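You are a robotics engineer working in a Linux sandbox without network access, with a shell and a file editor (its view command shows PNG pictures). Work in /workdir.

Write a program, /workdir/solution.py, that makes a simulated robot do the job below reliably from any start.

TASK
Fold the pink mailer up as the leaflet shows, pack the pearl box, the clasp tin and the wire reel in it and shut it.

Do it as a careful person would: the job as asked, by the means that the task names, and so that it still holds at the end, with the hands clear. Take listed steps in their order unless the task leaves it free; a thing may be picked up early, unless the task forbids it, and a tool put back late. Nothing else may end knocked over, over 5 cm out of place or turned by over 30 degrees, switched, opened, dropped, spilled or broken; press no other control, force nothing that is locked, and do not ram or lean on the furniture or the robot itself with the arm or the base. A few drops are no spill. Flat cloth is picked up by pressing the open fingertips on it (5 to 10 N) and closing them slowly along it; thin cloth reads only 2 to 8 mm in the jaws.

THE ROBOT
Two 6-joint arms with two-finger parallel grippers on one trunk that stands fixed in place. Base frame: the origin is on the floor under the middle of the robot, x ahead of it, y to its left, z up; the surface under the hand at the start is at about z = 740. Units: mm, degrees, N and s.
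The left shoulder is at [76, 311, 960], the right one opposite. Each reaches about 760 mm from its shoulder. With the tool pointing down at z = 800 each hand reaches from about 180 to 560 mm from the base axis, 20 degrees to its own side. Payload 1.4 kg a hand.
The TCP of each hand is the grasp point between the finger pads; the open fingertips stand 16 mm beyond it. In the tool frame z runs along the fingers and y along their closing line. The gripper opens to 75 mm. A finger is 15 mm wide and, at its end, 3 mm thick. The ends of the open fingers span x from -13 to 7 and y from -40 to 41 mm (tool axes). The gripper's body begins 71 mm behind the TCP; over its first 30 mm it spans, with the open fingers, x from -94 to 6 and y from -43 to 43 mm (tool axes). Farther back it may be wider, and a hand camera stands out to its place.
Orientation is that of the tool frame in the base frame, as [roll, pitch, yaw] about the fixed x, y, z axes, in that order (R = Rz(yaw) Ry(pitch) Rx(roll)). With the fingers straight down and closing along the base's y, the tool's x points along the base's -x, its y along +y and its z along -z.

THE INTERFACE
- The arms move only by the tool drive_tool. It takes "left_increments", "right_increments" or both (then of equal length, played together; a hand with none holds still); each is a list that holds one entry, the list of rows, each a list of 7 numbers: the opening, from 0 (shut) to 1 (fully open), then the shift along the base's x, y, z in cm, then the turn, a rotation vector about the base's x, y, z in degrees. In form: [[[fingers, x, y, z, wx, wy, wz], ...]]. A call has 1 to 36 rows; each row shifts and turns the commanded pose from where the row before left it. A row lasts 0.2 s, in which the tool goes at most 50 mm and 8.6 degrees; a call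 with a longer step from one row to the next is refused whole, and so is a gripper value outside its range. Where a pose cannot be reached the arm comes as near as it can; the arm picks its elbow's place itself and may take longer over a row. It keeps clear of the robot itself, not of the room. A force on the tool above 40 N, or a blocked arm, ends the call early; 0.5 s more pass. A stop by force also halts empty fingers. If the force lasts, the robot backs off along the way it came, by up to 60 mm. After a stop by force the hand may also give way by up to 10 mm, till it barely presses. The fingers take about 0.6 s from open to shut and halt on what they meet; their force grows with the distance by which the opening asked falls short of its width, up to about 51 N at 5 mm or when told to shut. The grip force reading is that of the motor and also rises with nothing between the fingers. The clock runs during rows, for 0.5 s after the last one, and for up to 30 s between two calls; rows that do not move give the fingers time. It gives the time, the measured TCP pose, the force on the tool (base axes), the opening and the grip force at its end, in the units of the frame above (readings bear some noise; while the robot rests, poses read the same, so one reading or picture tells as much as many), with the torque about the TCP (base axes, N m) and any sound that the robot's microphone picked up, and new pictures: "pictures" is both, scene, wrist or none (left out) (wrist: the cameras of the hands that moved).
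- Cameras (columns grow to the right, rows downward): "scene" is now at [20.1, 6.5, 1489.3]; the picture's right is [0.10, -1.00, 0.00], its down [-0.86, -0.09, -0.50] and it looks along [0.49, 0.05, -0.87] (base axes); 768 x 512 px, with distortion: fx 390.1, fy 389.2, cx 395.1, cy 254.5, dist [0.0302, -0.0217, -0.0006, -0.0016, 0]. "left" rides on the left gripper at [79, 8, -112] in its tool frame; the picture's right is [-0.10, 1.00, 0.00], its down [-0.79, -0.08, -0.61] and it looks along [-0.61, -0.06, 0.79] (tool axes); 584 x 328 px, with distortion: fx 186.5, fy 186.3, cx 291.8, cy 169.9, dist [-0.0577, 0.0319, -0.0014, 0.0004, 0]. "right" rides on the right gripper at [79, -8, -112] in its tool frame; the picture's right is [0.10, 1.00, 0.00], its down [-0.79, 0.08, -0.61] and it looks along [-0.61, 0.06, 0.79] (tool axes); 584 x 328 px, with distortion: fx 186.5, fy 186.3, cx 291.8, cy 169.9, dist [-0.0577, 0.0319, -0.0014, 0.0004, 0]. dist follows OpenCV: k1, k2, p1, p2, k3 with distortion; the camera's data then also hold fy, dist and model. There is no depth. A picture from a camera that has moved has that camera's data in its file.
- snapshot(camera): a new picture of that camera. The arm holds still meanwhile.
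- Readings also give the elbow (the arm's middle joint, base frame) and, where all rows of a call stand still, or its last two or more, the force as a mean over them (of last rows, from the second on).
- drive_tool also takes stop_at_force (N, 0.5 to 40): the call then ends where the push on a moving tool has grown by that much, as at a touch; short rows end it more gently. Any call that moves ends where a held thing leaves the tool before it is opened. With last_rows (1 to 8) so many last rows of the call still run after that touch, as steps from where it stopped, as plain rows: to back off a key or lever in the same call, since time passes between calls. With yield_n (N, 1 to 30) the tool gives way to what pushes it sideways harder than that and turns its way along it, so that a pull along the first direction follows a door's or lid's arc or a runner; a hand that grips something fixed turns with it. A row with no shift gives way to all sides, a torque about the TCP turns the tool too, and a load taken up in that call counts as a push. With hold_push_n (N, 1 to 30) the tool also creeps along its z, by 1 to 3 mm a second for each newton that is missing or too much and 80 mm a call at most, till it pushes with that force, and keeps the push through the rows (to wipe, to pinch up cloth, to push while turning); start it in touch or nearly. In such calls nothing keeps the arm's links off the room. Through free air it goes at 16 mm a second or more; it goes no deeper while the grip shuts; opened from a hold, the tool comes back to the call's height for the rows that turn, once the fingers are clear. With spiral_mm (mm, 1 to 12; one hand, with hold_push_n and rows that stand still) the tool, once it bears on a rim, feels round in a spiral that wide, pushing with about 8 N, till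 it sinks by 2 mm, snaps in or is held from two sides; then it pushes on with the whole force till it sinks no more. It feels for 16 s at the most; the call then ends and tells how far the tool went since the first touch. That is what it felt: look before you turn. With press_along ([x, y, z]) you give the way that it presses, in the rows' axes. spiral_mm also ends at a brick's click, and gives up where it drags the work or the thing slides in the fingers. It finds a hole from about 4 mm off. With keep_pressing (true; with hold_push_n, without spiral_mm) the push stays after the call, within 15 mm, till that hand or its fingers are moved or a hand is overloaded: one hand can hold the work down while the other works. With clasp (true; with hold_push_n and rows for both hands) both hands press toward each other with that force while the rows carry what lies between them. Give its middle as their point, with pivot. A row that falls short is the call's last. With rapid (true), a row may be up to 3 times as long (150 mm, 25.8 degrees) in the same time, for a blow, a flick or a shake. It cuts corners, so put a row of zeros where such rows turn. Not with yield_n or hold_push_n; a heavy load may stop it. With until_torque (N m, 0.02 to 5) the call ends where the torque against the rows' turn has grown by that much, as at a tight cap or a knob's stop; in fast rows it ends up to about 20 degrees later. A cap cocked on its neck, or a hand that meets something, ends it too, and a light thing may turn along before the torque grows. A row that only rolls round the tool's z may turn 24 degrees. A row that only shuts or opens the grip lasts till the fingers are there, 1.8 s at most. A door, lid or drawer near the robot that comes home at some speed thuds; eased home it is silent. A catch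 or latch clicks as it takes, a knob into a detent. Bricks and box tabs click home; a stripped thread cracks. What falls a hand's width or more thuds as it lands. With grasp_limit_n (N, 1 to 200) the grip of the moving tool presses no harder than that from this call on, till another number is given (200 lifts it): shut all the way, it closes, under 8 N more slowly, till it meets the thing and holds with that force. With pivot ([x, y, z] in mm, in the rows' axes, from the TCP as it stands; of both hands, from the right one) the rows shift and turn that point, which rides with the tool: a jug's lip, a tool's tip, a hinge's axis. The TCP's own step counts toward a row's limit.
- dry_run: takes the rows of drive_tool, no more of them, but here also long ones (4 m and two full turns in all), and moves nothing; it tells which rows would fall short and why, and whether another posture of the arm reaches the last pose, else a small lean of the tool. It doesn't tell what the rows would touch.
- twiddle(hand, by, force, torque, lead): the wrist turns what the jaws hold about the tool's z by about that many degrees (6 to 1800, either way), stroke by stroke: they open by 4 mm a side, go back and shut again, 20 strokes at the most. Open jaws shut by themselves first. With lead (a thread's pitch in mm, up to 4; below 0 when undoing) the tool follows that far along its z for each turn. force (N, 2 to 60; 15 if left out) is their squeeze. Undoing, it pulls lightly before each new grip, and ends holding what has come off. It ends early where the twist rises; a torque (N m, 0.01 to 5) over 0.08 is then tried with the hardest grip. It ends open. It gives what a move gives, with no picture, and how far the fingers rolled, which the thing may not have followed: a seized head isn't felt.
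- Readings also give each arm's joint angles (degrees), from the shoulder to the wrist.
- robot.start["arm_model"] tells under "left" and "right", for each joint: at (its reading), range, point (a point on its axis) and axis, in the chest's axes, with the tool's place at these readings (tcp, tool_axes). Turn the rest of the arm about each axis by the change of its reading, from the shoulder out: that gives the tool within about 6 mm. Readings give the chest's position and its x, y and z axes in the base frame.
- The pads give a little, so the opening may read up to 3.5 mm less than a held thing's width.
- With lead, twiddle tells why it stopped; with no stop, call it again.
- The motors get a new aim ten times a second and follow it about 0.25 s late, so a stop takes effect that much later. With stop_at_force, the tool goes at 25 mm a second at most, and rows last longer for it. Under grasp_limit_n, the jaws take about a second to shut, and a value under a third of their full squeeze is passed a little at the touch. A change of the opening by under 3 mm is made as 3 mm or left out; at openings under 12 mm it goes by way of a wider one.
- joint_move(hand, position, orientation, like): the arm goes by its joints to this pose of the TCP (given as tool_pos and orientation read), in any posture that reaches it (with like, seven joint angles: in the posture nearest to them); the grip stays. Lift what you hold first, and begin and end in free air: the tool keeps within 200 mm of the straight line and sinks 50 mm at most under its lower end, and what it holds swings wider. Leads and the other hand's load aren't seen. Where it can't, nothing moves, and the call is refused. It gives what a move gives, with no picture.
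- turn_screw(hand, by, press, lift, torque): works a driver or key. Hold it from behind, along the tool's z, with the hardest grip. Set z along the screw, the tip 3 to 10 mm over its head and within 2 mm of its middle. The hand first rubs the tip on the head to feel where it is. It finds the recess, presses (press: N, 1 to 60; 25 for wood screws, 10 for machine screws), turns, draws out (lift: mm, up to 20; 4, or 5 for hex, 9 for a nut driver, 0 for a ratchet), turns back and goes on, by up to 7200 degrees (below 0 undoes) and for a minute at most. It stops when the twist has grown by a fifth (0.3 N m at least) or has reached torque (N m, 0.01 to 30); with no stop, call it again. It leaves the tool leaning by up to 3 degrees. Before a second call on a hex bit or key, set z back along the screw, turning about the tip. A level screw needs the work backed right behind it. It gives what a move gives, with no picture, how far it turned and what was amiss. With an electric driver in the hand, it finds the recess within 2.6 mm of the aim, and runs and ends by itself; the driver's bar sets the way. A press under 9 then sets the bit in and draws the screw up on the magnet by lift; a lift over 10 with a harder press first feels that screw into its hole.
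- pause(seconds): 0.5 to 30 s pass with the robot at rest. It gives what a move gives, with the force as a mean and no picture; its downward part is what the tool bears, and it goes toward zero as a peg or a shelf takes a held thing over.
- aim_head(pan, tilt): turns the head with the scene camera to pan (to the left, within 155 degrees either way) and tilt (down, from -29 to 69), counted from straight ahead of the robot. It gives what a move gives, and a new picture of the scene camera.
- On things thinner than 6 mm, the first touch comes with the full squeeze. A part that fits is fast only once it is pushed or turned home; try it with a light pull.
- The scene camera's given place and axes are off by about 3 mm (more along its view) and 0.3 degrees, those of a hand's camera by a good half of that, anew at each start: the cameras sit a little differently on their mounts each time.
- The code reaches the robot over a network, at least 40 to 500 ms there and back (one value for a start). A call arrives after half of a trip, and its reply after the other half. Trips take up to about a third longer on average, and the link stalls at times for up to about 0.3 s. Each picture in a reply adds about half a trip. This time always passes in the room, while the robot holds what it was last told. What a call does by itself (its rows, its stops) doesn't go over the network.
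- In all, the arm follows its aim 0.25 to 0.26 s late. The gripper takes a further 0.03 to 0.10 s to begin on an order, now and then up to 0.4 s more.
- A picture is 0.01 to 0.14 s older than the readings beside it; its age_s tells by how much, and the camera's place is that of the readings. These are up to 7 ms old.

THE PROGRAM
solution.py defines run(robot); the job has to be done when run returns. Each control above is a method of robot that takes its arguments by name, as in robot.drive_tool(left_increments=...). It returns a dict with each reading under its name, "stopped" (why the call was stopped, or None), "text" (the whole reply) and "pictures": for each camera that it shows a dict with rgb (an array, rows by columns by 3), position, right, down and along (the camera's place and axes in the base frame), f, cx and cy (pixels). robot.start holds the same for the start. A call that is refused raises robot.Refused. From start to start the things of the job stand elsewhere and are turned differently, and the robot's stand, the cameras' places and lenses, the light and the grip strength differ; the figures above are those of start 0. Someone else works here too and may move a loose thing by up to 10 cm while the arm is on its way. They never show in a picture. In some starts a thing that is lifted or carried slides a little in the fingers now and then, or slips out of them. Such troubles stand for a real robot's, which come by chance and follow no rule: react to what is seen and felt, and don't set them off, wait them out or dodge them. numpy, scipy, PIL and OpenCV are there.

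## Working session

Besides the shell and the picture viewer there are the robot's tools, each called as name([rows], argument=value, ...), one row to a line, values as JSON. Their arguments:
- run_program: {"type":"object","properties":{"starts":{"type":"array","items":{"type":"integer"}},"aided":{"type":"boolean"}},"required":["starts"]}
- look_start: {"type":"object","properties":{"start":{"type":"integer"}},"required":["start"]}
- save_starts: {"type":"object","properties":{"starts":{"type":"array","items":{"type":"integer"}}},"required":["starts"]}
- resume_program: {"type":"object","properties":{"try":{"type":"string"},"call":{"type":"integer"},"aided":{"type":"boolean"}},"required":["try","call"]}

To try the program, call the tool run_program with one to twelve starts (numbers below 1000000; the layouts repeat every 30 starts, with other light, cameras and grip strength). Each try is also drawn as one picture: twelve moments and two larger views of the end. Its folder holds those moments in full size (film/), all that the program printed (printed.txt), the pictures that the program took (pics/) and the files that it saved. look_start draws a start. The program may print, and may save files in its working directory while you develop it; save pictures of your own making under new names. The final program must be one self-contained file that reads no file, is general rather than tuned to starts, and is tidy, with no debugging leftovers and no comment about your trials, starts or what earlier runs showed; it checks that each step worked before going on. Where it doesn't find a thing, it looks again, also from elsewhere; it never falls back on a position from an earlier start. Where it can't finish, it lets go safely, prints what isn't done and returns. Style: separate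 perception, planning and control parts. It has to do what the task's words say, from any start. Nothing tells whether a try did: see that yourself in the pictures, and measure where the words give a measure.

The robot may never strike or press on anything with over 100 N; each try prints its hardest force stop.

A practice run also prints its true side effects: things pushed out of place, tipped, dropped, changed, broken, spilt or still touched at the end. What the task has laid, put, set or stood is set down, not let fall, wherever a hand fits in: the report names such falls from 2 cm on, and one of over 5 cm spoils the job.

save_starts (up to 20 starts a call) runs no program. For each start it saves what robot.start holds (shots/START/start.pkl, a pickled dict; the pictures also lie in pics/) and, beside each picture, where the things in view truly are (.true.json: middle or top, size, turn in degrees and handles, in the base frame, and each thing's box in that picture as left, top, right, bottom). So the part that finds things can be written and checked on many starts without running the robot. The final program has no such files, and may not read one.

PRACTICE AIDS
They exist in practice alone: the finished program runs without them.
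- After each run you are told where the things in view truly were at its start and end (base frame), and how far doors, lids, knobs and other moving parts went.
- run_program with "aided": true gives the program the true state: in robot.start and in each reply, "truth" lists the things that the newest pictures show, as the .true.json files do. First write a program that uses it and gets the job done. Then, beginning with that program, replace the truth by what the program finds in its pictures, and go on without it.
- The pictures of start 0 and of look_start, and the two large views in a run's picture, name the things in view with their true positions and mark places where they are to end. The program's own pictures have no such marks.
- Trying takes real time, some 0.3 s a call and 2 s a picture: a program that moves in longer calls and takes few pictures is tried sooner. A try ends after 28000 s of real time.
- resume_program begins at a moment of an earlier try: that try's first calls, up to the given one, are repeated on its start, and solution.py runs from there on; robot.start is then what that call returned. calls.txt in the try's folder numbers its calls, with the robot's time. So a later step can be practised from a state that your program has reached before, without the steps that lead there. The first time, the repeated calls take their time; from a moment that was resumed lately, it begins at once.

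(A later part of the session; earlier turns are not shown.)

```bash
cd /workdir && sed -n 330,640p src/g_job.py
```

```text
                  lambda: self.angles["back wall"] > 83)

    def lift_back_wall(self, top=102):
        """Raises the back wall by the lid's wing, far enough for a finger to get behind it."""
        place = lifting_place(self.eyes.table)
        if self.angles["back wall"] < 8 and self.angles["right lid wing"] < 12:
            self.lift_flap(WING_PINCH, place, 14)
        self.slide(place, 30)
        self.hands.rest(clear_of_table)
        self.hold_down(LIFT_HOLD)
        rest, sprung = max(0, self.angles["back wall"]), 0.55 * top
        start = lifting(rest, max(self.angles["right lid wing"] + 8, 33 - rest), 26)
        self.hands.approach(RIGHT, [start.shifted(45, 0, 60), start.shifted(40, 0, 3)], 1.5)
        self.hands.move(RIGHT, [start], speed=50, keep_trim=True)
        self.motion.set_gap({RIGHT: 0}, limit=200)
        self.hands.push([lifting(angle, rest=rest) for angle in np.linspace(rest, top, 10)[1:]], speed=70)
        self.motion.settle(RIGHT, tolerance=2)
        self.motion.wait(5)
        free = lifting(sprung, 3, 24)
        self.hands.push([lifting(angle, rest=sprung) for angle in (90, 75)]
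                        + [free.opened(0), free, free.backed(50)], speed=70)
        self.finish(RIGHT)

    def tip_back_wall(self, top=151):
        """Bends the back wall far forward, from where it springs back upright."""
        self.slide(TIPPING_PLACE, 16)
        self.hands.rest(gate)
        self.hold_down(BACK_HOLD)
        rest = self.angles["back wall"]
        self.hands.approach(RIGHT, way_behind_back_wall(rest))
        for first, last in ((rest, 106), (115, top)):
            self.hands.move(RIGHT, [behind_back_wall(angle, rest) for angle in np.linspace(first, last, 5)], speed=60)
            self.motion.settle(RIGHT, tolerance=2)
        self.motion.wait(8)
        self.hands.move(RIGHT, [behind_back_wall(angle, 88) for angle in (135, 120, 105, 90)]
                        + way_behind_back_wall(86)[::-1], speed=80)
        self.finish(RIGHT)

    def fold_front_wall(self):
        self.work(self.lift_front_wall, {"front wall": 42, **self.unchanged("back wall", "lid")},
                  lambda: self.angles["front wall"] > 30, "the front wall does not rise", tries=4)
        expected = {"front wall": 86, "left front ear": -14, "right front ear": -14}
        self.work(self.tip_front_wall, {**expected, **self.unchanged("back wall", "lid")},
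                  lambda: self.angles["front wall"] > 72, "the front wall does not stay up",
                  lambda: self.angles["front wall"] > 84)

    def lift_front_wall(self, top=72):
        """Raises the front wall by its edge, far enough for a fingertip to get under it."""
        self.bring_to(WORK_PLACE)
        self.hold_down(FRONT_HOLD)
        rest = self.angles["front wall"]
        start = on_front_edge(max(12, rest - 3), rest).shifted(y=-18)
        self.hands.approach(RIGHT, [start.shifted(z=70), start], 1.5)
        for angle in np.linspace(rest, top, 6):
            self.hands.push([on_front_edge(angle, rest)], speed=50, keep_trim=True)
            self.motion.settle(RIGHT, tolerance=3, tries=2, ignore=self.hands.frame.R @ vec(0, -cos(angle), sin(angle)))
        self.motion.wait(3)
        end = on_front_edge(top - 20, rest)
        self.hands.push([end, end.shifted(0, -22, -4), end.shifted(20, -25, 60)], speed=80)
        self.finish(RIGHT)

    def tip_front_wall(self, top=151):
        """Bends the front wall far inward, from where it springs back upright."""
        self.bring_to(WORK_PLACE)
        self.hold_down(FRONT_HOLD)
        rest = self.angles["front wall"]
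        arc = [under_front_wall(angle, rest) for angle in np.linspace(rest, top, 10)]
        start = arc[0].shifted(y=-26)
        self.hands.approach(RIGHT, [start.shifted(30, 5, 75), start.shifted(z=25), start])
        self.hands.push(arc, speed=60)
        self.motion.settle(RIGHT)
        self.motion.wait(6)
        end = under_front_wall(80, 90)
        self.hands.push([under_front_wall(angle, 88) for angle in (135, 120, 105, 90)]
                        + [end.shifted(y=-15), end.shifted(40, -15, 60)], speed=80)
        self.finish(RIGHT)

    def open_ears(self, side):
        return [end for end in (BACK, FRONT) if self.angles[f"{side} {end} ear"] < 72]

    def fold_ears(self):
        for side in SIDES:
            expected = {f"{side} {end} ear": 86 for end in (BACK, FRONT)}
            self.work(lambda: self.turn_ears_in(side), {**expected, **self.unchanged("back wall", "front wall", "lid")},
                      lambda: not self.open_ears(side), f"the {side} ears do not stay in")

    def turn_ears_in(self, side, top=152):
        self.bring_to(WORK_PLACE)
        self.hold_down(SIDE_HOLDS[OTHER[side]])
        s = SIGN[side]
        for end in self.open_ears(side):
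            wall = self.angles[end + " wall"]
            start = behind_ear(side, end, wall, min(self.angles[f"{side} {end} ear"] - 20, -30))
            done = behind_ear(side, end, wall, 70, 90)
            self.hands.approach(side, [start.shifted(s * 50, 0, 60), start.shifted(s * 25, 0, 8), start])
            self.hands.push([behind_ear(side, end, wall, angle) for angle in (0, 20, 45, 70, 90, 110, 130, 140, top)],
                            speed=60)
            self.motion.settle(side, ignore=EZ)
            self.motion.wait(4)
            self.hands.push([behind_ear(side, end, wall, angle, 90) for angle in (130, 110, 90)]
                            + [done, done.shifted(s * 70, -20, 50)], speed=80)
        self.finish(side)

    def side_stands(self, side):
        outer, top, inner = (self.angles[f"{side} {name}"] for name in HEM)
        return outer > 80 and outer + top + inner > 245

    def lock_side(self, side):
        hem = {name: angle for name, angle in locked_side(side).items() if "ear" not in name}
        expected = {**hem, "back wall": 90, "front wall": 90, **self.unchanged("lid", side + " lid wing")}
        self.motion.clicks = 0
        for _ in range(4):
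            self.attempt(lambda: self.roll_side(side), expected)
            if self.side_stands(side) and self.motion.clicks < TABS:
                self.attempt(lambda: self.press_side(side), expected)
            if self.side_stands(side) and self.motion.clicks >= TABS:
                self.eyes.mailer = self.mailer.folded(locked_side(side))
                return
        raise Failure(f"the {side} side wall does not lock")

    def roll_side(self, side):
        self.bring_to(WORK_PLACE)
        self.hold_down(SIDE_HOLDS[OTHER[side]])
        outer, top, inner = (self.angles[f"{side} {name}"] for name in HEM)
        if outer < 70 and not self.side_stands(OTHER[side]):
            for end in (BACK, FRONT):
                self.right_wall(side, end)
        if self.angles[side + " lid wing"] > 8:
            self.flatten_wing(side)
        way, goals = plan_roll(side, outer, top + inner)
        self.hands.approach(side, way, 1.2)
        self.hands.move(side, goals[:1], speed=40, keep_trim=True)
        self.hands.push(goals, speed=50)
        self.motion.settle(side)
        self.motion.wait(3)
        self.snap_tabs(side)
        free = rolled(side, 30 if self.motion.clicks >= TABS else 60)
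        self.hands.move(side, [free], rest=3, keep_trim=True)
        self.hands.move(side, [free.backed(75), free.backed(75).shifted(SIGN[side] * 30, 0, 25)])
        self.finish(side)

    def snap_tabs(self, side):
        """Pinches the wall flat, then drags its inner half down with a light grip till the tabs click."""
        shut = rolled(side, 0)
        for grip in (8, 12, 6):
            self.hands.move(side, [shut.opened(gap) for gap in (26, 21, 16, 0)],
                            speed=40, keep_trim=True, rest=5, grasp_limit_n=200)
            if self.motion[side].gap < 4 * CARD and self.motion.clicks < TABS:
                self.motion.set_gap({side: 0}, limit=grip)
                self.hands.move(side, [shut.pushing(24 * vec(0, sin(20), -cos(20)))], speed=40, keep_trim=True, rest=4)
                self.hands.move(side, [shut], speed=80, keep_trim=True)
            self.motion.set_gap({side: 30}, limit=200)
            if self.motion.clicks >= TABS:
                return
            self.motion.settle(side, tolerance=2)

    def press_side(self, side):
        """Pushes down on a wall that stands with its tabs at their slots."""
        top = on_wall_top(side)
        way = [top.shifted(SIGN[side] * 60, -15, 40), top.shifted(z=8)]
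        self.hands.approach(side, way, 1.2)
        self.hands.bear_on(side, on_wall_top(side, 10))
        self.motion.wait(1)
        self.hands.move(side, [top], speed=60, keep_trim=True)
        self.hands.move(side, way[::-1])
        self.hands.rest(gate)

    def right_wall(self, side, end):
        """Nudges a wall almost upright, so that its ear lies where the side wall will close over it."""
        s, start, done = SIGN[side], righting(side, end, 60), righting(side, end, 74)
        clear, top = {BACK: ((s * 65, -15, 10), 86), FRONT: ((s * 20, -10, 60), 88)}[end]
        self.hands.approach(side, [start.shifted(*clear), start], 3)
        self.hands.push([righting(side, end, angle) for angle in (70, top - 6)], speed=50)
        self.motion.settle(side)
        self.hands.move(side, [righting(side, end, top)], speed=20, keep_trim=True)
        self.motion.settle(side)
        self.hands.push([done, done.shifted(*clear)])
        self.hands.rest(gate, [side])

    def flatten_wing(self, side):
        """Bends a wing back out of the way of the hand that rolls the side wall."""
        self.hands.travel({side: before_wing(side, 45).backed(50)})
        self.hands.move(side, [before_wing(side, angle) for angle in (45, 15, -18)], speed=60)
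        self.motion.settle(side, tolerance=2)
        self.motion.wait(2)
        self.hands.move(side, [before_wing(side, 20), before_wing(side, 20).backed(70)])

    # ---- Shutting -------------------------------------------------------------------

    def shut(self):
        wings = [side + " lid wing" for side in SIDES]
        self.look(self.unchanged("lid", "tuck", *wings))
        self.work(self.curl_tuck, {"lid": -3, "tuck": 53}, lambda: self.angles["tuck"] > 42, "the tuck stays straight")
        self.work(self.lower_wings_in, {"lid": 32, "tuck": 64, **dict.fromkeys(wings, 87)},
                  lambda: lid_lean(self.mailer) > 26 and min(self.angles[name] for name in wings) > 76,
                  "the lid's wings do not stay inside")
        self.work(self.tuck_in, {"lid": 63, "tuck": 105},
                  lambda: lid_lean(self.mailer) > 52 and self.angles["tuck"] > 85, "the tuck does not go in")
        self.work(self.press_lid, {"lid": 90, "tuck": 88}, lambda: lid_lean(self.mailer) > 85, "the lid does not stay shut")
        self.hands.rest(clear_of_table)

    def take_front_wall(self, side, place):
        """Takes the box by its front wall, slides it to the place and holds it there."""
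        open_grip = front_wall_grip(side, 36)
        self.hands.travel({side: open_grip.backed(70)})
        self.confirm()
        self.hands.move(side, [open_grip])
        self.motion.settle(side)
        self.motion.set_gap({side: 0}, limit=200)
        hold = Hold(side, front_wall_grip(side).pushing(-9 * EZ), [open_grip.backed(70), open_grip])
        self.hands.hold = hold
        self.carried_to(place)
        self.hands.move(side, [front_wall_grip(side)], speed=60)
        self.motion.settle(side)
        self.hands.move(side, [hold.goal], keep_trim=True)
        self.look()

    def carried_to(self, place):
        """Notes that the box goes to a place, and with it what it holds."""
        shift = place @ self.mailer.frame.inverse()
        for item in filter(self.is_packed, self.eyes.items):
            item.pose = shift @ item.pose
        self.eyes.mailer, self.hands.frame = self.mailer.placed(place), place

    def curl_tuck(self, top=116, lean=-25):
        """Gives the tuck a set, with the lid leaning back so that it keeps none itself."""
        self.take_front_wall(LEFT, CURLING_PLACE)
        start = curling(lid_lean(self.mailer), self.angles["tuck"], 36)
        self.hands.approach(RIGHT, [start.backed(80), start], 1.2)
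        self.motion.set_gap({RIGHT: 0}, limit=200)
        self.hands.push([curling(lean * share, top * share, loaded=True) for share in np.linspace(0, 1, 8)[1:]], speed=70)
        self.motion.settle(RIGHT, tolerance=2)
        self.motion.wait(3)
        way_back = [curling(*stage) for stage in ((0.8 * lean, 0.8 * top), (-10, 72), (5, 62), (14, 56), (4, 47), (3, 50))]
        self.hands.push(way_back + [way_back[-1].opened(30), way_back[-1].opened(30).backed(85)], speed=70)
        self.finish(RIGHT)

    def lower_wings_in(self, low=37):
        """Both hands fold the wings in and lower the lid by them; then one hand takes it on down."""
        self.bring_to(CURLING_PLACE, 25)
        lean, wings = lid_lean(self.mailer), {side: max(3, self.angles[side + " lid wing"]) for side in SIDES}
        starts = {side: wing_grip(side, wings[side], lean, 48) for side in SIDES}
        self.hands.travel({side: start.backed(42) for side, start in starts.items()})
        self.confirm()
        self.hands.move_both({side: [start] for side, start in starts.items()}, speed=80)
        self.motion.settle(*SIDES, tolerance=1.5)
        self.motion.set_gap(dict.fromkeys(SIDES, 0), limit=200)
        if min(self.motion[side].gap for side in SIDES) < CARD / 3:
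            raise Setback("a wing is not in the jaws")
        self.motion.move({side: folding_wing(side, wings[side], lean, self.mailer.frame) for side in SIDES}, speed=70)
        self.carried_to(WORK_PLACE)
        self.motion.settle(*SIDES, tolerance=2, tries=1)
        self.hands.move_both({side: [wing_grip(side, 90, angle, down=1.5) for angle in (20, 28, low)]
                              for side in SIDES}, speed=50, rest=2)
        self.hands.move(LEFT, [wing_grip(LEFT, 90, low, down=2.5)], keep_trim=True)
        self.leave_wing(RIGHT, low)
        self.look({"lid": low - 4, **self.unchanged("tuck"), "left lid wing": 90, "right lid wing": 87}, [RIGHT])
        ridge = on_ridge(lid_lean(self.mailer))
        self.hands.approach(RIGHT, [ridge.shifted(70, -10, 30), ridge.shifted(z=22), ridge.shifted(z=8)], 1.2)
        self.hands.move(RIGHT, [ridge.pushing(-3 * EZ)], speed=30, keep_trim=True)
        self.leave_wing(LEFT, low)
        self.hands.move(RIGHT, [on_ridge(angle, 3) for angle in (42, 50, 58)], speed=30, keep_trim=True, rest=15)
        self.hands.move(RIGHT, [on_ridge(56), on_ridge(50).shifted(z=4), on_ridge(38).shifted(z=25)], speed=25)
        self.hands.rest(gate)

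    def leave_wing(self, side, lean):
        slack = wing_grip(side, 90, lean)
        self.hands.move(side, [slack, slack.opened(12)], rest=2)
        out = slack.opened(12).backed(28)
        self.hands.move(side, [out, out.shifted(SIGN[side] * 45, 0, 25)], speed=60)
        self.hands.rest(gate, [side])

    def tuck_in(self):
        lean, tuck = lid_lean(self.mailer), self.angles["tuck"]
        start = astride_ridge(lean, tuck, wide=True)
        self.hands.travel({RIGHT: start.shifted(70, -10, 40)})
        self.confirm()
        self.hands.move(RIGHT, [start.shifted(z=35), start.shifted(z=8)])
        self.motion.settle(RIGHT)
        for stage in tucking(lean, tuck):
            self.hands.move(RIGHT, [stage], speed=30, keep_trim=True, grasp_limit_n=200)
        self.motion.settle(RIGHT, tolerance=2, tries=2, ignore=self.hands.frame.R[:, 1])
        self.hands.move(RIGHT, [off_tuck(70, 4.5)], speed=40, keep_trim=True, rest=12)
        self.hands.move(RIGHT, [off_tuck(62), off_tuck(62).shifted(z=70)], speed=50)
        self.hands.rest(gate)

    def press_lid(self):
        start = on_lid(lid_lean(self.mailer))
        self.hands.approach(RIGHT, [start.shifted(60, -10, 45), start.shifted(z=35), start.shifted(z=8)])
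        self.hands.move(RIGHT, [on_lid(*stage) for stage in ((max(lid_lean(self.mailer), 72), 2), (82, 3), (92, 6), (92, 12))],
                        speed=30, keep_trim=True, rest=20)
        self.hands.move(RIGHT, [on_lid(92), on_lid(90).shifted(z=50)], speed=30)
        self.hands.rest(gate)


def run(robot):
    job = Job(robot)
    steps = job.steps()
    for index, (_, step) in enumerate(steps):
        try:
            step()
        except (Failure, Setback, robot.Refused) as trouble:
            with suppress(robot.Refused):
                job.hands.withdraw()
            print(f"Stopped: {trouble}. Not done: " + "; ".join(name for name, _ in steps[index:]) + ".")
            return
    print("The mailer is folded, packed and shut.")
```

```bash
cd /workdir && cat src/e_planning.py
```

```text
# ======================================================================================
# Planning: goals for the fingertips, in the mailer's frame unless said otherwise
# ======================================================================================

@dataclass
class Goal:
    """Where the fingertips are to be, how far apart, and the force that they are to exert.

    The force acts at `contact`, a point in the frame of the fingertips.
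    """
    pose: Pose
    gap: float = 0.0
    force: np.ndarray = field(default_factory=lambda: np.zeros(3))
    contact: np.ndarray = field(default_factory=lambda: np.zeros(3))

    def towards(self, other, share):
        return Goal(self.pose.towards(other.pose, share), other.gap,
                    self.force + share * (other.force - self.force),
                    self.contact + share * (other.contact - self.contact))

    def seen_from(self, frame):
        """This goal, given in a frame, in the coordinates that the frame is given in."""
        return replace(self, pose=frame @ self.pose, force=frame.R @ self.force)

    def shifted(self, x=0.0, y=0.0, z=0.0):
        return Goal(self.pose.shifted(vec(x, y, z)), self.gap)

    def backed(self, distance):
        return self.shifted(*-distance * self.pose.R[:, 2])

    def opened(self, gap):
        return Goal(self.pose, gap)

    def pushing(self, force):
        return replace(self, force=force)


def slant(side, azimuth, elevation, roll=0.0):
    """Tool orientation for work on the mailer.

    The fingers point towards the lid at azimuth 0 and inward from the hand's own side at 90,
    and elevation tips them down. At roll 0 the jaws close level, with the camera underneath.
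    """
    ahead = vec(-SIGN[side] * sin(azimuth), cos(azimuth), 0)
    beside = vec(-SIGN[side] * cos(azimuth), -sin(azimuth), 0)
    below = -ahead * sin(elevation) - EZ * cos(elevation)
    return tool_axes(ahead * cos(elevation) - EZ * sin(elevation), below * cos(roll) + beside * sin(roll))


def reach(side, outward, y, z, *angles):
    """A goal so far out on the hand's own side, with the tool slanted by the angles."""
    return Goal(Pose(vec(SIGN[side] * outward, y, z), slant(side, *angles)))


def bearing_down(axes, press, lean=0.1):
    """A downward force that leans a little along the fingers, so that they do not slide back."""
    return press * (lean * unit(axes[:, 2] * vec(1, 1, 0)) - EZ)


def panel_pose(name, angles):
    return Mailer(None).folded(angles).placements()[name]


def crease_moment(name, angle, rest=0.0, set_share=0.6):
    """Moment (N mm) to hold a crease that rested at `rest` and takes a set as it is bent farther."""
    width = np.ptp(PANELS[name].outline @ PANELS[name].axis)
    return 0.026 * width * max(0, angle - max(rest, set_share * (angle - 12)))


# ---- Places to wait and to look from ------------------------------------------------

TIPPING_PLACE, WORK_PLACE = on_table(425, -25, -110), on_table(440, 0, -90)
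CURLING_PLACE = on_table(428, 0, -90)
FIRST_VIEWS = [(250, 100, 180, 35, 25, -70), (150, -40, 120, 35, 75, -80),
               (240, -100, 200, 85, 30, 95), (130, 0, 120, 105, 85, 100)]
CLOSE_VIEWS = [(130, 40, 60, 40, 70, -90), (130, 60, 100, 105, 55, 20), (200, -100, 110, 90, 30, 55),
               (150, -30, 160, 15, 25, -50), (140, -120, 120, 0, 85, 45)]


def clear_of_table(side):
    """In the robot's frame: high up and out of the scene camera's way."""
    return Goal(Pose(vec(255, -470 * SIGN[side], 985), tool_axes(-EZ, -EX)))


def gate(side):
    """In the robot's frame: beside the standing lid, with the hand camera on the box."""
    return reach(side, 200, -50, 190, 75, 45).seen_from(WORK_PLACE)


def viewpoint(side, view):
    """In the robot's frame: a pose from which the hand camera sees the flat blank."""
    return reach(side, *view).opened(FULL_GAP).seen_from(on_table(410, 0, -90))


# ---- Sliding the blank on the table -------------------------------------------------

OUTER_SPOTS = [(f"{side} {name}", vec(SIGN[side] * x, y, CARD)) for side in SIDES for name, x, y in
               (("front ear", 120, -88), ("back ear", 120, 88), ("lid wing", 110, 185),
                ("outer wall", 130, -20), ("outer wall", 130, 0), ("outer wall", 130, 20))]
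OTHER_SPOTS = [(name, vec(sign * x, y, CARD)) for sign in (-1, 1) for name, x, y in
               (("front wall", 40, -88), ("base", 40, 0), ("back wall", 40, 88), ("lid", 35, 175), ("tuck", 45, 255))
               ] + [(side + " inner wall", vec(SIGN[side] * 198, 0, CARD)) for side in SIDES]


def square_place(table):
    """Where the blank lies for lifting its front wall and side walls."""
    return on_table(max(395, table.edge + 80), 0, -90)


def lifting_place(table):
    """Where the right hand can take the lid by its wing."""
    return on_table(max(400, table.edge + 112), -85, -128)


def short_of_leaflet(mailer, frame, table):
    """The frame, drawn towards the robot as far as the mailer needs to stay clear of the leaflet."""
    return frame.shifted(-EX * max(0, mailer.placed(frame).corners()[:, 0].max() - table.leaflet + 16))


def slide_frames(mailer, target, table, share=1.0, count=6):
    """The mailer's frames along a share of its way to a target."""
    middle, start = vec(0, 50, 0), mailer.frame
    frames = [start]
    for s in np.linspace(0, share, count)[1:]:
        R = start.towards(target, s).R
        frame = Pose((1 - s) * start.apply(middle) + s * target.apply(middle) - R @ middle, R)
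        frames.append(short_of_leaflet(mailer, frame, table))
    return frames


def heading_from(model, point):
    return np.degrees(np.arctan2(point[1] - model.foot[1], point[0] - model.foot[0]))


def pointing(heading, elevation):
    ahead = vec(cos(heading), sin(heading), 0)
    return tool_axes(ahead * cos(elevation) - EZ * sin(elevation), -ahead)


def ease(model, pose):
    """How comfortably an arm takes a pose: clear of its joint limits and of the robot's trunk."""
    q = model.joints(pose)
    nearest = min(pose.apply(vec(76, 0, -127))[0], model.chain(q)[0][4][0])
    return min(model.margin(pose), q[2] - 40, (nearest - 180) / 3)


def slide_tracks(model, spots, frames, table, elevations):
    """The tracks that one hand can follow with a spot of the blank, as (elevation, poses)."""
    for spot in spots:
        points = np.array([frame.apply(spot) for frame in frames])
        if max(table.edge + 28, 280) < points[:, 0].min() and points[:, 0].max() < table.leaflet - 90:
            for elevation in elevations:
                poses = [Pose(p, pointing(heading_from(model, points.mean(0)), elevation)) for p in points]
                if min(ease(model, pose) for pose in poses) > 12:
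                    yield elevation, poses
                    break


def plan_slide(models, mailer, target, table):
    """In the robot's frame: poses of two fingertips that drag the blank as far as they can, or None."""
    poses = mailer.placements()
    spots = [spot for name, spot in OUTER_SPOTS + OTHER_SPOTS * int(mailer.angles["back wall"] < 10)
             if poses[name].apply(spot)[2] < 3 * CARD]
    elevations = (88, 80, 72, 64) if mailer.angles["back wall"] < 65 else (56, 62, 50)
    for share in (1, 0.8, 0.65, 0.5, 0.4, 0.3, 0.2):
        frames = slide_frames(mailer, target, table, share)
        pairs = [(min(left_elevation, right_elevation) + 0.1 * min(np.linalg.norm(left[0].p - right[0].p), 300),
                  {LEFT: left, RIGHT: right})
                 for (left_elevation, left), (right_elevation, right)
                 in product(*(list(slide_tracks(models[side], spots, frames, table, elevations))
                              for side in SIDES))
                 if min(a.p[1] - b.p[1] for a, b in zip(left, right)) > 170]
        if pairs:
            return max(pairs, key=lambda pair: pair[0])[1]
    return None


def dragging(poses, press=5.0, friction=0.7):
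    """Goals that come down on the first pose and pull the card through the others."""
    ways = np.gradient([pose.p for pose in poses], axis=0)
    pulls = [press * (friction * way / max(np.linalg.norm(way), 1.5) - EZ) for way in ways]
    return [Goal(poses[0]).shifted(z=-1), Goal(poses[0], 0, -press * EZ)] + [
        Goal(pose, 0, pull) for pose, pull in zip(poses, pulls)]


# ---- Raising a flat flap ------------------------------------------------------------

class Pinch:
    """One fingertip bears on the card behind a crease, and the other swings the flap's edge up."""

    PRESS, PULL, SQUEEZE, BEHIND, SWING = 20.0, 5.0, 11, 7.0, (8, 16, 25, 34, 44)

    def __init__(self, side, name, spot, azimuth, elevation):
        self.side, self.name, self.panel = side, name, PANELS[name]
        self.span = self.panel.length + self.BEHIND
        self.gap = min(FULL_GAP, self.span + 8)
        middle = vec(*spot, 0) + self.panel.outward * (self.gap / 2 - self.BEHIND)
        self.upright = Goal(Pose(middle, slant(side, azimuth, elevation)), self.gap)
        self.inner = EY * np.sign(self.upright.pose.R[:, 1] @ -self.panel.outward)
        self.force = bearing_down(self.upright.pose.R, self.PRESS, 0.15)

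    def start(self, inward=0.0):
        """The open jaws on the table, tilted so that the outer fingertip is sure to touch it."""
        pose = self.upright.pose.shifted(-inward * self.panel.outward)
        return Goal(pose.turned(-4 * self.panel.axis, pose.p), self.gap)

    def landed(self, start):
        return replace(start, force=self.force - 0.6 * self.PULL * self.panel.outward,
                       contact=0.33 * self.inner * self.gap)

    def swung(self, landed, angle, width, load=1.0, share=1.0):
        """The jaws turned about the inner fingertip, from the pose in which they have landed."""
        R, finger = turn(self.panel.axis * angle) @ landed.R, self.inner * width / 2
        pose = Pose(landed.apply(self.inner * self.gap / 2) - R @ finger, R)
        return Goal(pose, self.panel.length - 14, load * (self.force - self.PULL * self.panel.outward), share * finger)

    def release(self, landed, width, gap):
        eased = self.swung(landed, 0.7 * self.SWING[-1], width, 0.25)
        free = eased.opened(gap)
        return [eased, free, free.shifted(z=3), free.backed(30).shifted(z=8),
                self.upright.opened(gap).shifted(z=75)]


FRONT_PINCH = Pinch(RIGHT, "front wall", (40, -56.5), 90, 65)
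WING_PINCH = Pinch(RIGHT, "right lid wing", (87, 190), 0, 50)
HEM_PINCHES = [Pinch(side, side + " inner wall", (168.1 * SIGN[side], 0), 0, 68) for side in SIDES]


# ---- Holding the base down ----------------------------------------------------------

@dataclass
class Hold:
    """A hand's hold on the mailer, and the way by which it comes and goes."""
    side: str
    goal: Goal
    way: list


def floor_hold(side, outward, y, angles, way):
    """Shut fingertips that press on the base; the way is given as offsets from them."""
    spot = reach(side, outward, y, CARD, *angles)
    return Hold(side, spot.pushing(bearing_down(spot.pose.R, 15)),
                [spot.shifted(SIGN[side] * out, back, up) for out, back, up in way + [(0, 0, 6)]])


LIFT_HOLD = floor_hold(LEFT, -15, -12, (5, 53, -85), [(0, -15, 77)])
BACK_HOLD = floor_hold(LEFT, 0, -14, (12, 35, 90), [(0, 0, 77)])
FRONT_HOLD = floor_hold(LEFT, 78, 25, (77, 51, -25), [(40, -25, 110), (5, -5, 50)])
SIDE_HOLDS = {side: floor_hold(side, 58, -9, (14, 62, 12), [(10, -30, 110), (0, -5, 50)]) for side in SIDES}


def bracing(hold, push):
    """The holding hand's goal while the other one pushes: it takes up what friction does not."""
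    level, down = push.force * vec(1, 1, 0), max(0, -push.force[2])
    size = max(np.linalg.norm(level), 1e-6)
    return hold.goal.pushing(hold.goal.force * max(0.65, 1 - down / 30)
                             - 0.8 * level * max(0, size - 0.35 * down) / size)


# ---- Back and front walls -----------------------------------------------------------

def lifting(wall, wing=None, gap=0.0, rest=None):
    """The right jaws on the lid's wing, which they bend back flat as they raise the back wall.

    They push through the lid's crease, so that only the wall's crease is bent.
    """
    wing = np.interp(wall, (0, 50, 102), (33, 12, -15)) if wing is None else wing
    poses = Mailer(None).folded({"back wall": wall, "right lid wing": wing}).placements()
    jaws = poses["right lid wing"] @ Pose(vec(121, 188, 0),
                                          tool_axes(-vec(cos(20), sin(20), 0), vec(sin(20), -cos(20), 0)))
    moment = 0 if rest is None else crease_moment("back wall", wall + 8, rest) + 25 * cos(wall)
    return Goal(jaws, gap, poses["lid"].R[:, 2] * moment / WALL,
                jaws.inverse().apply(poses["lid"].apply(vec(50, HALF_DEPTH + WALL, 0))))


def behind_back_wall(angle, rest):
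    """The fingertip on the outer face of the back wall, turned so as to meet it end on at last."""
    def at(*values):
        return np.interp(angle, (40, 62, 90, 105, 120, 135, 150), values)

    axes = slant(RIGHT, at(82, 92, 110, 119, 126, 134, 141), at(21, 21, 23, 28, 36, 46, 55), 90)
    wall = panel_pose("back wall", {"back wall": angle})
    moment = (crease_moment("back wall", angle, rest, 0.55) + 25 * cos(angle) * (angle > rest)
              + 18 * max(0, angle - 140))
    return Goal(Pose(wall.apply(vec(70, HALF_DEPTH + 55, -4)), axes), 0, wall.R[:, 2] * moment / 55)


def way_behind_back_wall(angle):
    """From the side, through the notch between the ear and the lid's wing."""
    wall, goal = panel_pose("back wall", {"back wall": angle}), behind_back_wall(min(angle, 72), angle)
    return [Goal(Pose(wall.apply(vec(outward, HALF_DEPTH + radius, -behind)), goal.pose.R))
            for outward, radius, behind in ((185, 80, 12), (125, 70, 21), (70, 55, 17))]


def on_front_edge(angle, rest):
    """The finger's flank under the edge of the front wall, which clings to it as it goes up."""
    wall = panel_pose("front wall", {"front wall": angle})
    edge = wall.apply(vec(-32, -HALF_DEPTH - WALL, -1.5))
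    force = (np.interp(angle, (35, 60), (1.5, 0)) * EY
             + wall.R[:, 2] * crease_moment("front wall", angle, rest) / WALL)
    return Goal(Pose(edge + vec(0, 1, -min(14, edge[2] - 7.5)), slant(RIGHT, 52, 47, -62)), 0,
                force - 0.25 * force[1] * EX)


def under_front_wall(angle, rest):
    """The fingertip on the outer face of the front wall, turned so as to meet it end on."""
    def at(*values):
        return np.interp(angle, (45, 75, 100, 150), values)

    wall = panel_pose("front wall", {"front wall": angle})
    point = wall.apply(vec(-33, -HALF_DEPTH - at(44, 48, 50, 50), -at(13, 6, 3, 3)))
    axes = slant(RIGHT, at(45, 32, 28, 28), at(38, 29, 26, 38), at(0, 10, 20, 35))
    force = wall.R[:, 2] * (crease_moment("front wall", angle, rest) + 25 * max(0, angle - 137)) / 50
    return Goal(Pose(point, axes), 0, force - 0.25 * force[1] * EX)


def behind_ear(side, end, wall, angle, rest=0.0):
    name, stages = f"{side} {end} ear", (0, 45, 90, 120, 152)
    first, last = {BACK: (vec(88, 36, 60), vec(12, 42, 10)), FRONT: (vec(35, 42, -15), vec(88, 46, 5))}[end]
    ear = panel_pose(name, {end + " wall": wall, name: angle})
    height = np.interp(angle, stages, (10, 15, 24, 17, 10))
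    force = ear.R[:, 2] * crease_moment(name, angle, rest) / 43
    force[2] += 0 if rest else np.interp(angle, stages, (0, 0.4, 0, -1.2, -1.8))
    return Goal(Pose(ear.apply(vec(SIGN[side] * 138, END_SIGN[end] * (HALF_DEPTH + height), -5)),
                     slant(side, *first + (last - first) * np.clip(angle / 152, 0, 1))), 0, force)


def righting(side, end, angle):
    """A fingertip on the front wall, or a finger's flank round the corner of the back wall."""
    outward, angles, past = {BACK: (96, (62, 21, 90), 11), FRONT: (70, (35, 48, -10), 0)}[end]
    wall, axes = panel_pose(end + " wall", {end + " wall": angle}), slant(side, *angles)
    point = wall.apply(vec(SIGN[side] * outward, END_SIGN[end] * (HALF_DEPTH + 47), -5.5))
    return Goal(Pose(point + past * axes[:, 2], axes), 0, wall.R[:, 2] * 0.8 * (angle > 85))


def before_wing(side, angle):
    """A fingertip on the inner face of a wing of the standing lid."""
    wing = panel_pose(side + " lid wing", {"back wall": 87, side + " lid wing": angle})
    return Goal(Pose(wing.apply(vec(SIGN[side] * 127, 181.5, 5)), slant(side, 35, 40)))


# ---- Side walls ---------------------------------------------------------------------

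# Outer wall's angle, angle of the two creases beyond it, the inner fingertip's distance from
# the last crease, gap, elevation, lean towards the lid, and the force outward and upward.
ROLL_STAGES = np.array([
    (8, 24, 45, 0, 30, 0, 0, 0.4), (30, 37, 43, 0, 28, 0, -0.5, 0.2), (50, 44, 38, 0, 24, 4, -0.8, 0),
    (53, 46, 36, 15, 23, 5, -0.8, 0), (55, 48, 36, 30, 22, 6, -0.8, 0), (58, 51, 36, 45, 21, 7, -0.9, 0),
    (60, 54, 37, 58, 20, 8, -1, -0.3), (70, 75, 39, 58, 32, 18, -1.2, -1), (78, 100, 42, 54, 60, 30, -1.2, -1.5),
    (85, 125, 44, 48, 81, 30, -1.5, -2), (88, 138, 46, 42, 86, 30, -1.8, -2.3), (89, 150, 48, 35, 89, 30, -2, -2.5),
    (90, 155, 51, 33, 90, 30, -2, -3.5)])


def rolling(side, outer, bend, distance, gap, elevation, lean, outward, upward):
    """The jaws astride a side wall as it is rolled over its ears."""
    s, top = SIGN[side], max(0, bend - 18 * max(0, 1 - bend / 70)) / 2
    inner = panel_pose(side + " inner wall",
                       {side + " outer wall": outer, side + " wall top": top, side + " inner wall": bend - top})
    axes = turn(EX * lean) @ slant(side, np.interp(elevation, (30, 70), (78, 90)), elevation, 90)
    across = axes[:, 1] * np.sign(axes[:, 1] @ vec(-s * sin(elevation), 0, cos(elevation)))
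    point = inner.apply(vec(s * (168.1 + distance), -8, -CARD / 2))
    return Goal(Pose(point - across * gap / 2, axes), gap, vec(s * outward, 0, upward))


def rolled(side, gap):
    return rolling(side, 90, 180, 48, 10, 90, 30, 0, 0).opened(gap)


def plan_roll(side, outer, bend):
    """The way to a side wall that stands at these angles, and the goals that roll it up from there."""
    if outer + bend < 110:
        way = [reach(side, outward, -8, z, 78, 30, 90) for outward, z in ((255, 70), (245, 8))]
        goals = [reach(side, 217, -8, 8, 78, 30, 90)] + [rolling(side, *stage) for stage in ROLL_STAGES]
    else:
        totals, total = ROLL_STAGES[:, :2].sum(1), max(152, outer + bend - 25)
        distance, gap, elevation, lean = (np.interp(total, totals, column) for column in ROLL_STAGES.T[2:6])
        entry = rolling(side, outer, bend - 25, distance, gap + 8, elevation, lean, 0, 0)
        way = [entry.backed(65), entry]
        goals = [rolling(side, *stage) for stage in ROLL_STAGES[totals > min(total + 8, totals[-2])]]
    return way, goals


def on_wall_top(side, down=0.0):
    return reach(side, 92, -5, 68, 78, 30, 90).pushing(-down * EZ)


def locked_side(side):
    return {f"{side} {name}": angle for name, angle in
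            (("back ear", 90), ("front ear", 90), ("outer wall", 90), ("wall top", 81), ("inner wall", 98))}


# ---- The lid ------------------------------------------------------------------------

TRAY = {"back wall": 88, "front wall": 88, **locked_side(LEFT), **locked_side(RIGHT)}


def lid_lean(mailer):
    """How far the lid is lowered, as if the back wall stood as it does in TRAY."""
    return mailer.angles["lid"] + mailer.angles["back wall"] - TRAY["back wall"]


def lid_poses(lean, tuck=0.0, wing=88.0):
    angles = {"lid": lean, "tuck": tuck, "left lid wing": wing, "right lid wing": wing}
    return Mailer(None).folded({**TRAY, **angles}).placements()


def front_wall_grip(side, gap=0.0):
    return reach(side, 38, -57, 40, 90, 55).opened(gap)


def curling(lean, tuck, gap=0.0, loaded=False):
    """The right jaws on the tuck's corner."""
    poses = lid_poses(lean, tuck)
    lid = poses["lid"]
    jaws = poses["tuck"] @ Pose(vec(62, 267, 0), tool_axes(-vec(sin(68), cos(68), 0), vec(-cos(68), sin(68), 0)))
    moment = 4.3 * (tuck - 0.6 * max(0, tuck - 12)) - 4.5 * (lean + 0.6 * max(0, -lean - 12))
    return Goal(jaws, gap, -lid.R[:, 2] * moment / 109.5 * loaded, jaws.inverse().apply(lid.apply(vec(10, 229, 0))))


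def wing_grip(side, wing, lean, gap=0.0, down=0.0):
    s = SIGN[side]
    jaws = Pose(vec(s * 127, 193.5, 0), tool_axes(vec(-s, -1, 0), vec(s, -1, 0)))
    return Goal(lid_poses(lean, wing=wing)[side + " lid wing"] @ jaws, gap, -down * EZ)


def folding_wing(side, wing, lean, frame):
    """In the robot's frame: the jaws fold a wing square to the lid, and take the box to WORK_PLACE."""
    return [wing_grip(side, wing + share * (89 - wing), np.interp(share, (0, 0.3, 0.7, 1), (lean, 0, 3, 11)),
                      down=1).seen_from(frame.towards(WORK_PLACE, share)) for share in np.linspace(0, 1, 7)[1:]]


def on_ridge(lean, down=0.0):
    """The half open right jaws over the tuck's crease, which cannot slip out from between them."""
    point = lid_poses(lean)["lid"].apply(vec(15, 229, -CARD / 2))
    return Goal(Pose(point + vec(0, -1, np.interp(lean, (35, 60), (3, -3))), slant(RIGHT, 88, 56)), 22, -down * EZ)


def astride_ridge(lean, tuck, down=0.0, wide=False):
    """The right jaws across the tuck's crease, one on the tuck and one on the lid."""
    poses = lid_poses(lean, tuck)
    front = poses["tuck"].apply(vec(10, 270, -CARD / 2))
    span = poses["lid"].apply(vec(10, 173, -CARD / 2)) - front
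    gap, tilt = (74, -10) if wide else (np.linalg.norm(span), np.degrees(np.arctan2(span[2], span[1])))
    axes = turn(EX * tilt) @ slant(RIGHT, 90, 60)
    return Goal(Pose(front + vec(0, cos(tilt), sin(tilt)) * gap / 2 - 2 * axes[:, 2], axes), gap, -down * EZ)


def tucking(lean, tuck):
    """The jaws curl the tuck in behind the front wall while they lower the lid."""
    high = min(lean + 3, 56)
    return [astride_ridge(lean + 3, tuck + 10, 1, True), astride_ridge(max(high, 44), 86, 2, True)] + [
        astride_ridge(max(high, angle), *stage) for angle, *stage in
        ((48, 94, 2.5), (50, 106, 3.5), (51, 120, 4), (59, 120, 4), (68, 117, 4.5))]


def off_tuck(lean, down=0.0):
    """One of the open jaws keeps the lid down, and the other has let the tuck spring to the front wall."""
    axes, gap = turn(EX * 7) @ slant(RIGHT, 90, 60), 72
    spot = lid_poses(lean)["lid"].apply(vec(10, 173, -CARD / 2))
    return Goal(Pose(spot - vec(0, cos(7), sin(7)) * gap / 2 - 2 * axes[:, 2], axes), gap, -down * EZ)


def on_lid(lean, down=0.0):
    point = lid_poses(lean)["lid"].apply(vec(0, 211.5, -CARD / 2))
    return Goal(Pose(point + 3 * EZ, slant(RIGHT, 70, 68)), 0, -down * EZ)


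# ---- The things to be packed --------------------------------------------------------

OPEN_GAP = 68.0


@dataclass
class Grasp:
    """In the robot's frame: a way to take an item, and how awkward it is."""
    pose: Pose
    elevation: float
    cost: float


def around_item(spot, axes, floor):
    """The fingertips' pose when the jaws are round the middle of an item."""
    return Pose(vec(spot[0], spot[1], floor + ITEM_HEIGHT / 2) + 5 * axes[:, 2], axes)


def packing_elevation(item):
    return 74 if item.round else 57


def plan_grasp(model, item, elevations=(90, 82, 74, 66, 57, 50, 45), leans=(0, -6, 6, -12, 12)):
    """The easiest grasp of an item as it lies, or None. The jaws square up a box that is askew."""
    if item.round:
        turns = [(heading_from(model, item.pose.p) + by, 0.05 * abs(by)) for by in range(-90, 91, 30)]
    else:
        turns = [(yaw_of(item.pose) + end + by, 0.9 * abs(by)) for end in (0, 180) for by in range(-24, 25, 12)]
    grasps = []
    for (heading, cost), elevation, lean in product(turns, elevations, leans):
        axes = turn(lean * vec(cos(heading), sin(heading), 0)) @ pointing(heading, elevation)
        pose = around_item(item.pose.p, axes, TABLE_Z + 0.45 * abs(lean))
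        room = 8 + min(ease(model, pose), ease(model, pose.shifted(60 * EZ)))
        if room > 0:
            cost += 2 * abs(lean) + 0.1 * abs(elevation - 70) + 2 * max(0, 15 - room)
            grasps.append(Grasp(pose, elevation, cost))
    return min(grasps, key=lambda grasp: grasp.cost, default=None)


def plan_packing_grasp(model, item):
    """A grasp that leaves the item level when the hand reaches into the box."""
    return plan_grasp(model, item, [packing_elevation(item)], [0])


def packing_hands(items):
    """The round things go to one end of the box each, and the other one between them."""
    round_ones = sorted((item for item in items if item.round), key=lambda item: -item.pose.p[1])
    return {**{item.name: LEFT if item.pose.p[1] > 0 else RIGHT for item in items},
            **{item.name: side for item, side in zip(round_ones, SIDES)}}


def packing_way(side, item):
    """The way into the box, past the standing lid, down to the item's place."""
    if item.round:
        axes = turn(EX * 11) @ slant(side, 90, packing_elevation(item))
        place = around_item((SIGN[side] * (item.width / 2 + 29), 2), axes, CARD + 4.4)
    else:
        place = around_item((0, 5), slant(side, 0, packing_elevation(item)), CARD)
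    return [Goal(place).shifted(SIGN[side] * outward - place.p[0] * (outward > 0), y, z) for outward, y, z in
            ((250, -40, 60), (160, -35, 85), (0, -25, 85), (0, -6, 55), (0, 0, 18), (0, 0, 1))]


def working_area(mailer, table):
    """In the robot's frame: the part of the table that the mailer or a hand will sweep."""
    frames = slide_frames(mailer, square_place(table), table, count=16) + [lifting_place(table), WORK_PLACE]
    points = [mailer.placed(frame).corners() for frame in frames]
    points.append(WORK_PLACE.apply(list(product((-365, 365), (-150, 110), [0]))))
    return cv2.convexHull(np.vstack(points)[:, :2].astype(np.float32))


def room_from(area, point):
    return -cv2.pointPolygonTest(area, (float(point[0]), float(point[1])), True)


def plan_parking(model, item, others, area, table):
    """In the robot's frame: the best spot outside the working area to set an item down, or None."""
    spots = []
    for spot in table_grid(np.arange(280, 620, 20.0), np.arange(-560, 561, 20.0)).reshape(-1, 3):
        room = min([room_from(area, spot) - 55] + [np.linalg.norm(spot - other.pose.p) - 95 for other in others])
        if room > 0 and table.holds(spot, 45):
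            pose = around_item(spot, pointing(heading_from(model, spot), packing_elevation(item)), TABLE_Z)
            comfort = min(ease(model, pose), ease(model, pose.shifted(60 * EZ)))
            if comfort > 4:
                spots.append((np.linalg.norm(spot - item.pose.p) - 8 * min(comfort, 16) - min(room, 25), spot))
    return min(spots, key=lambda entry: entry[0])[1] if spots else None
```

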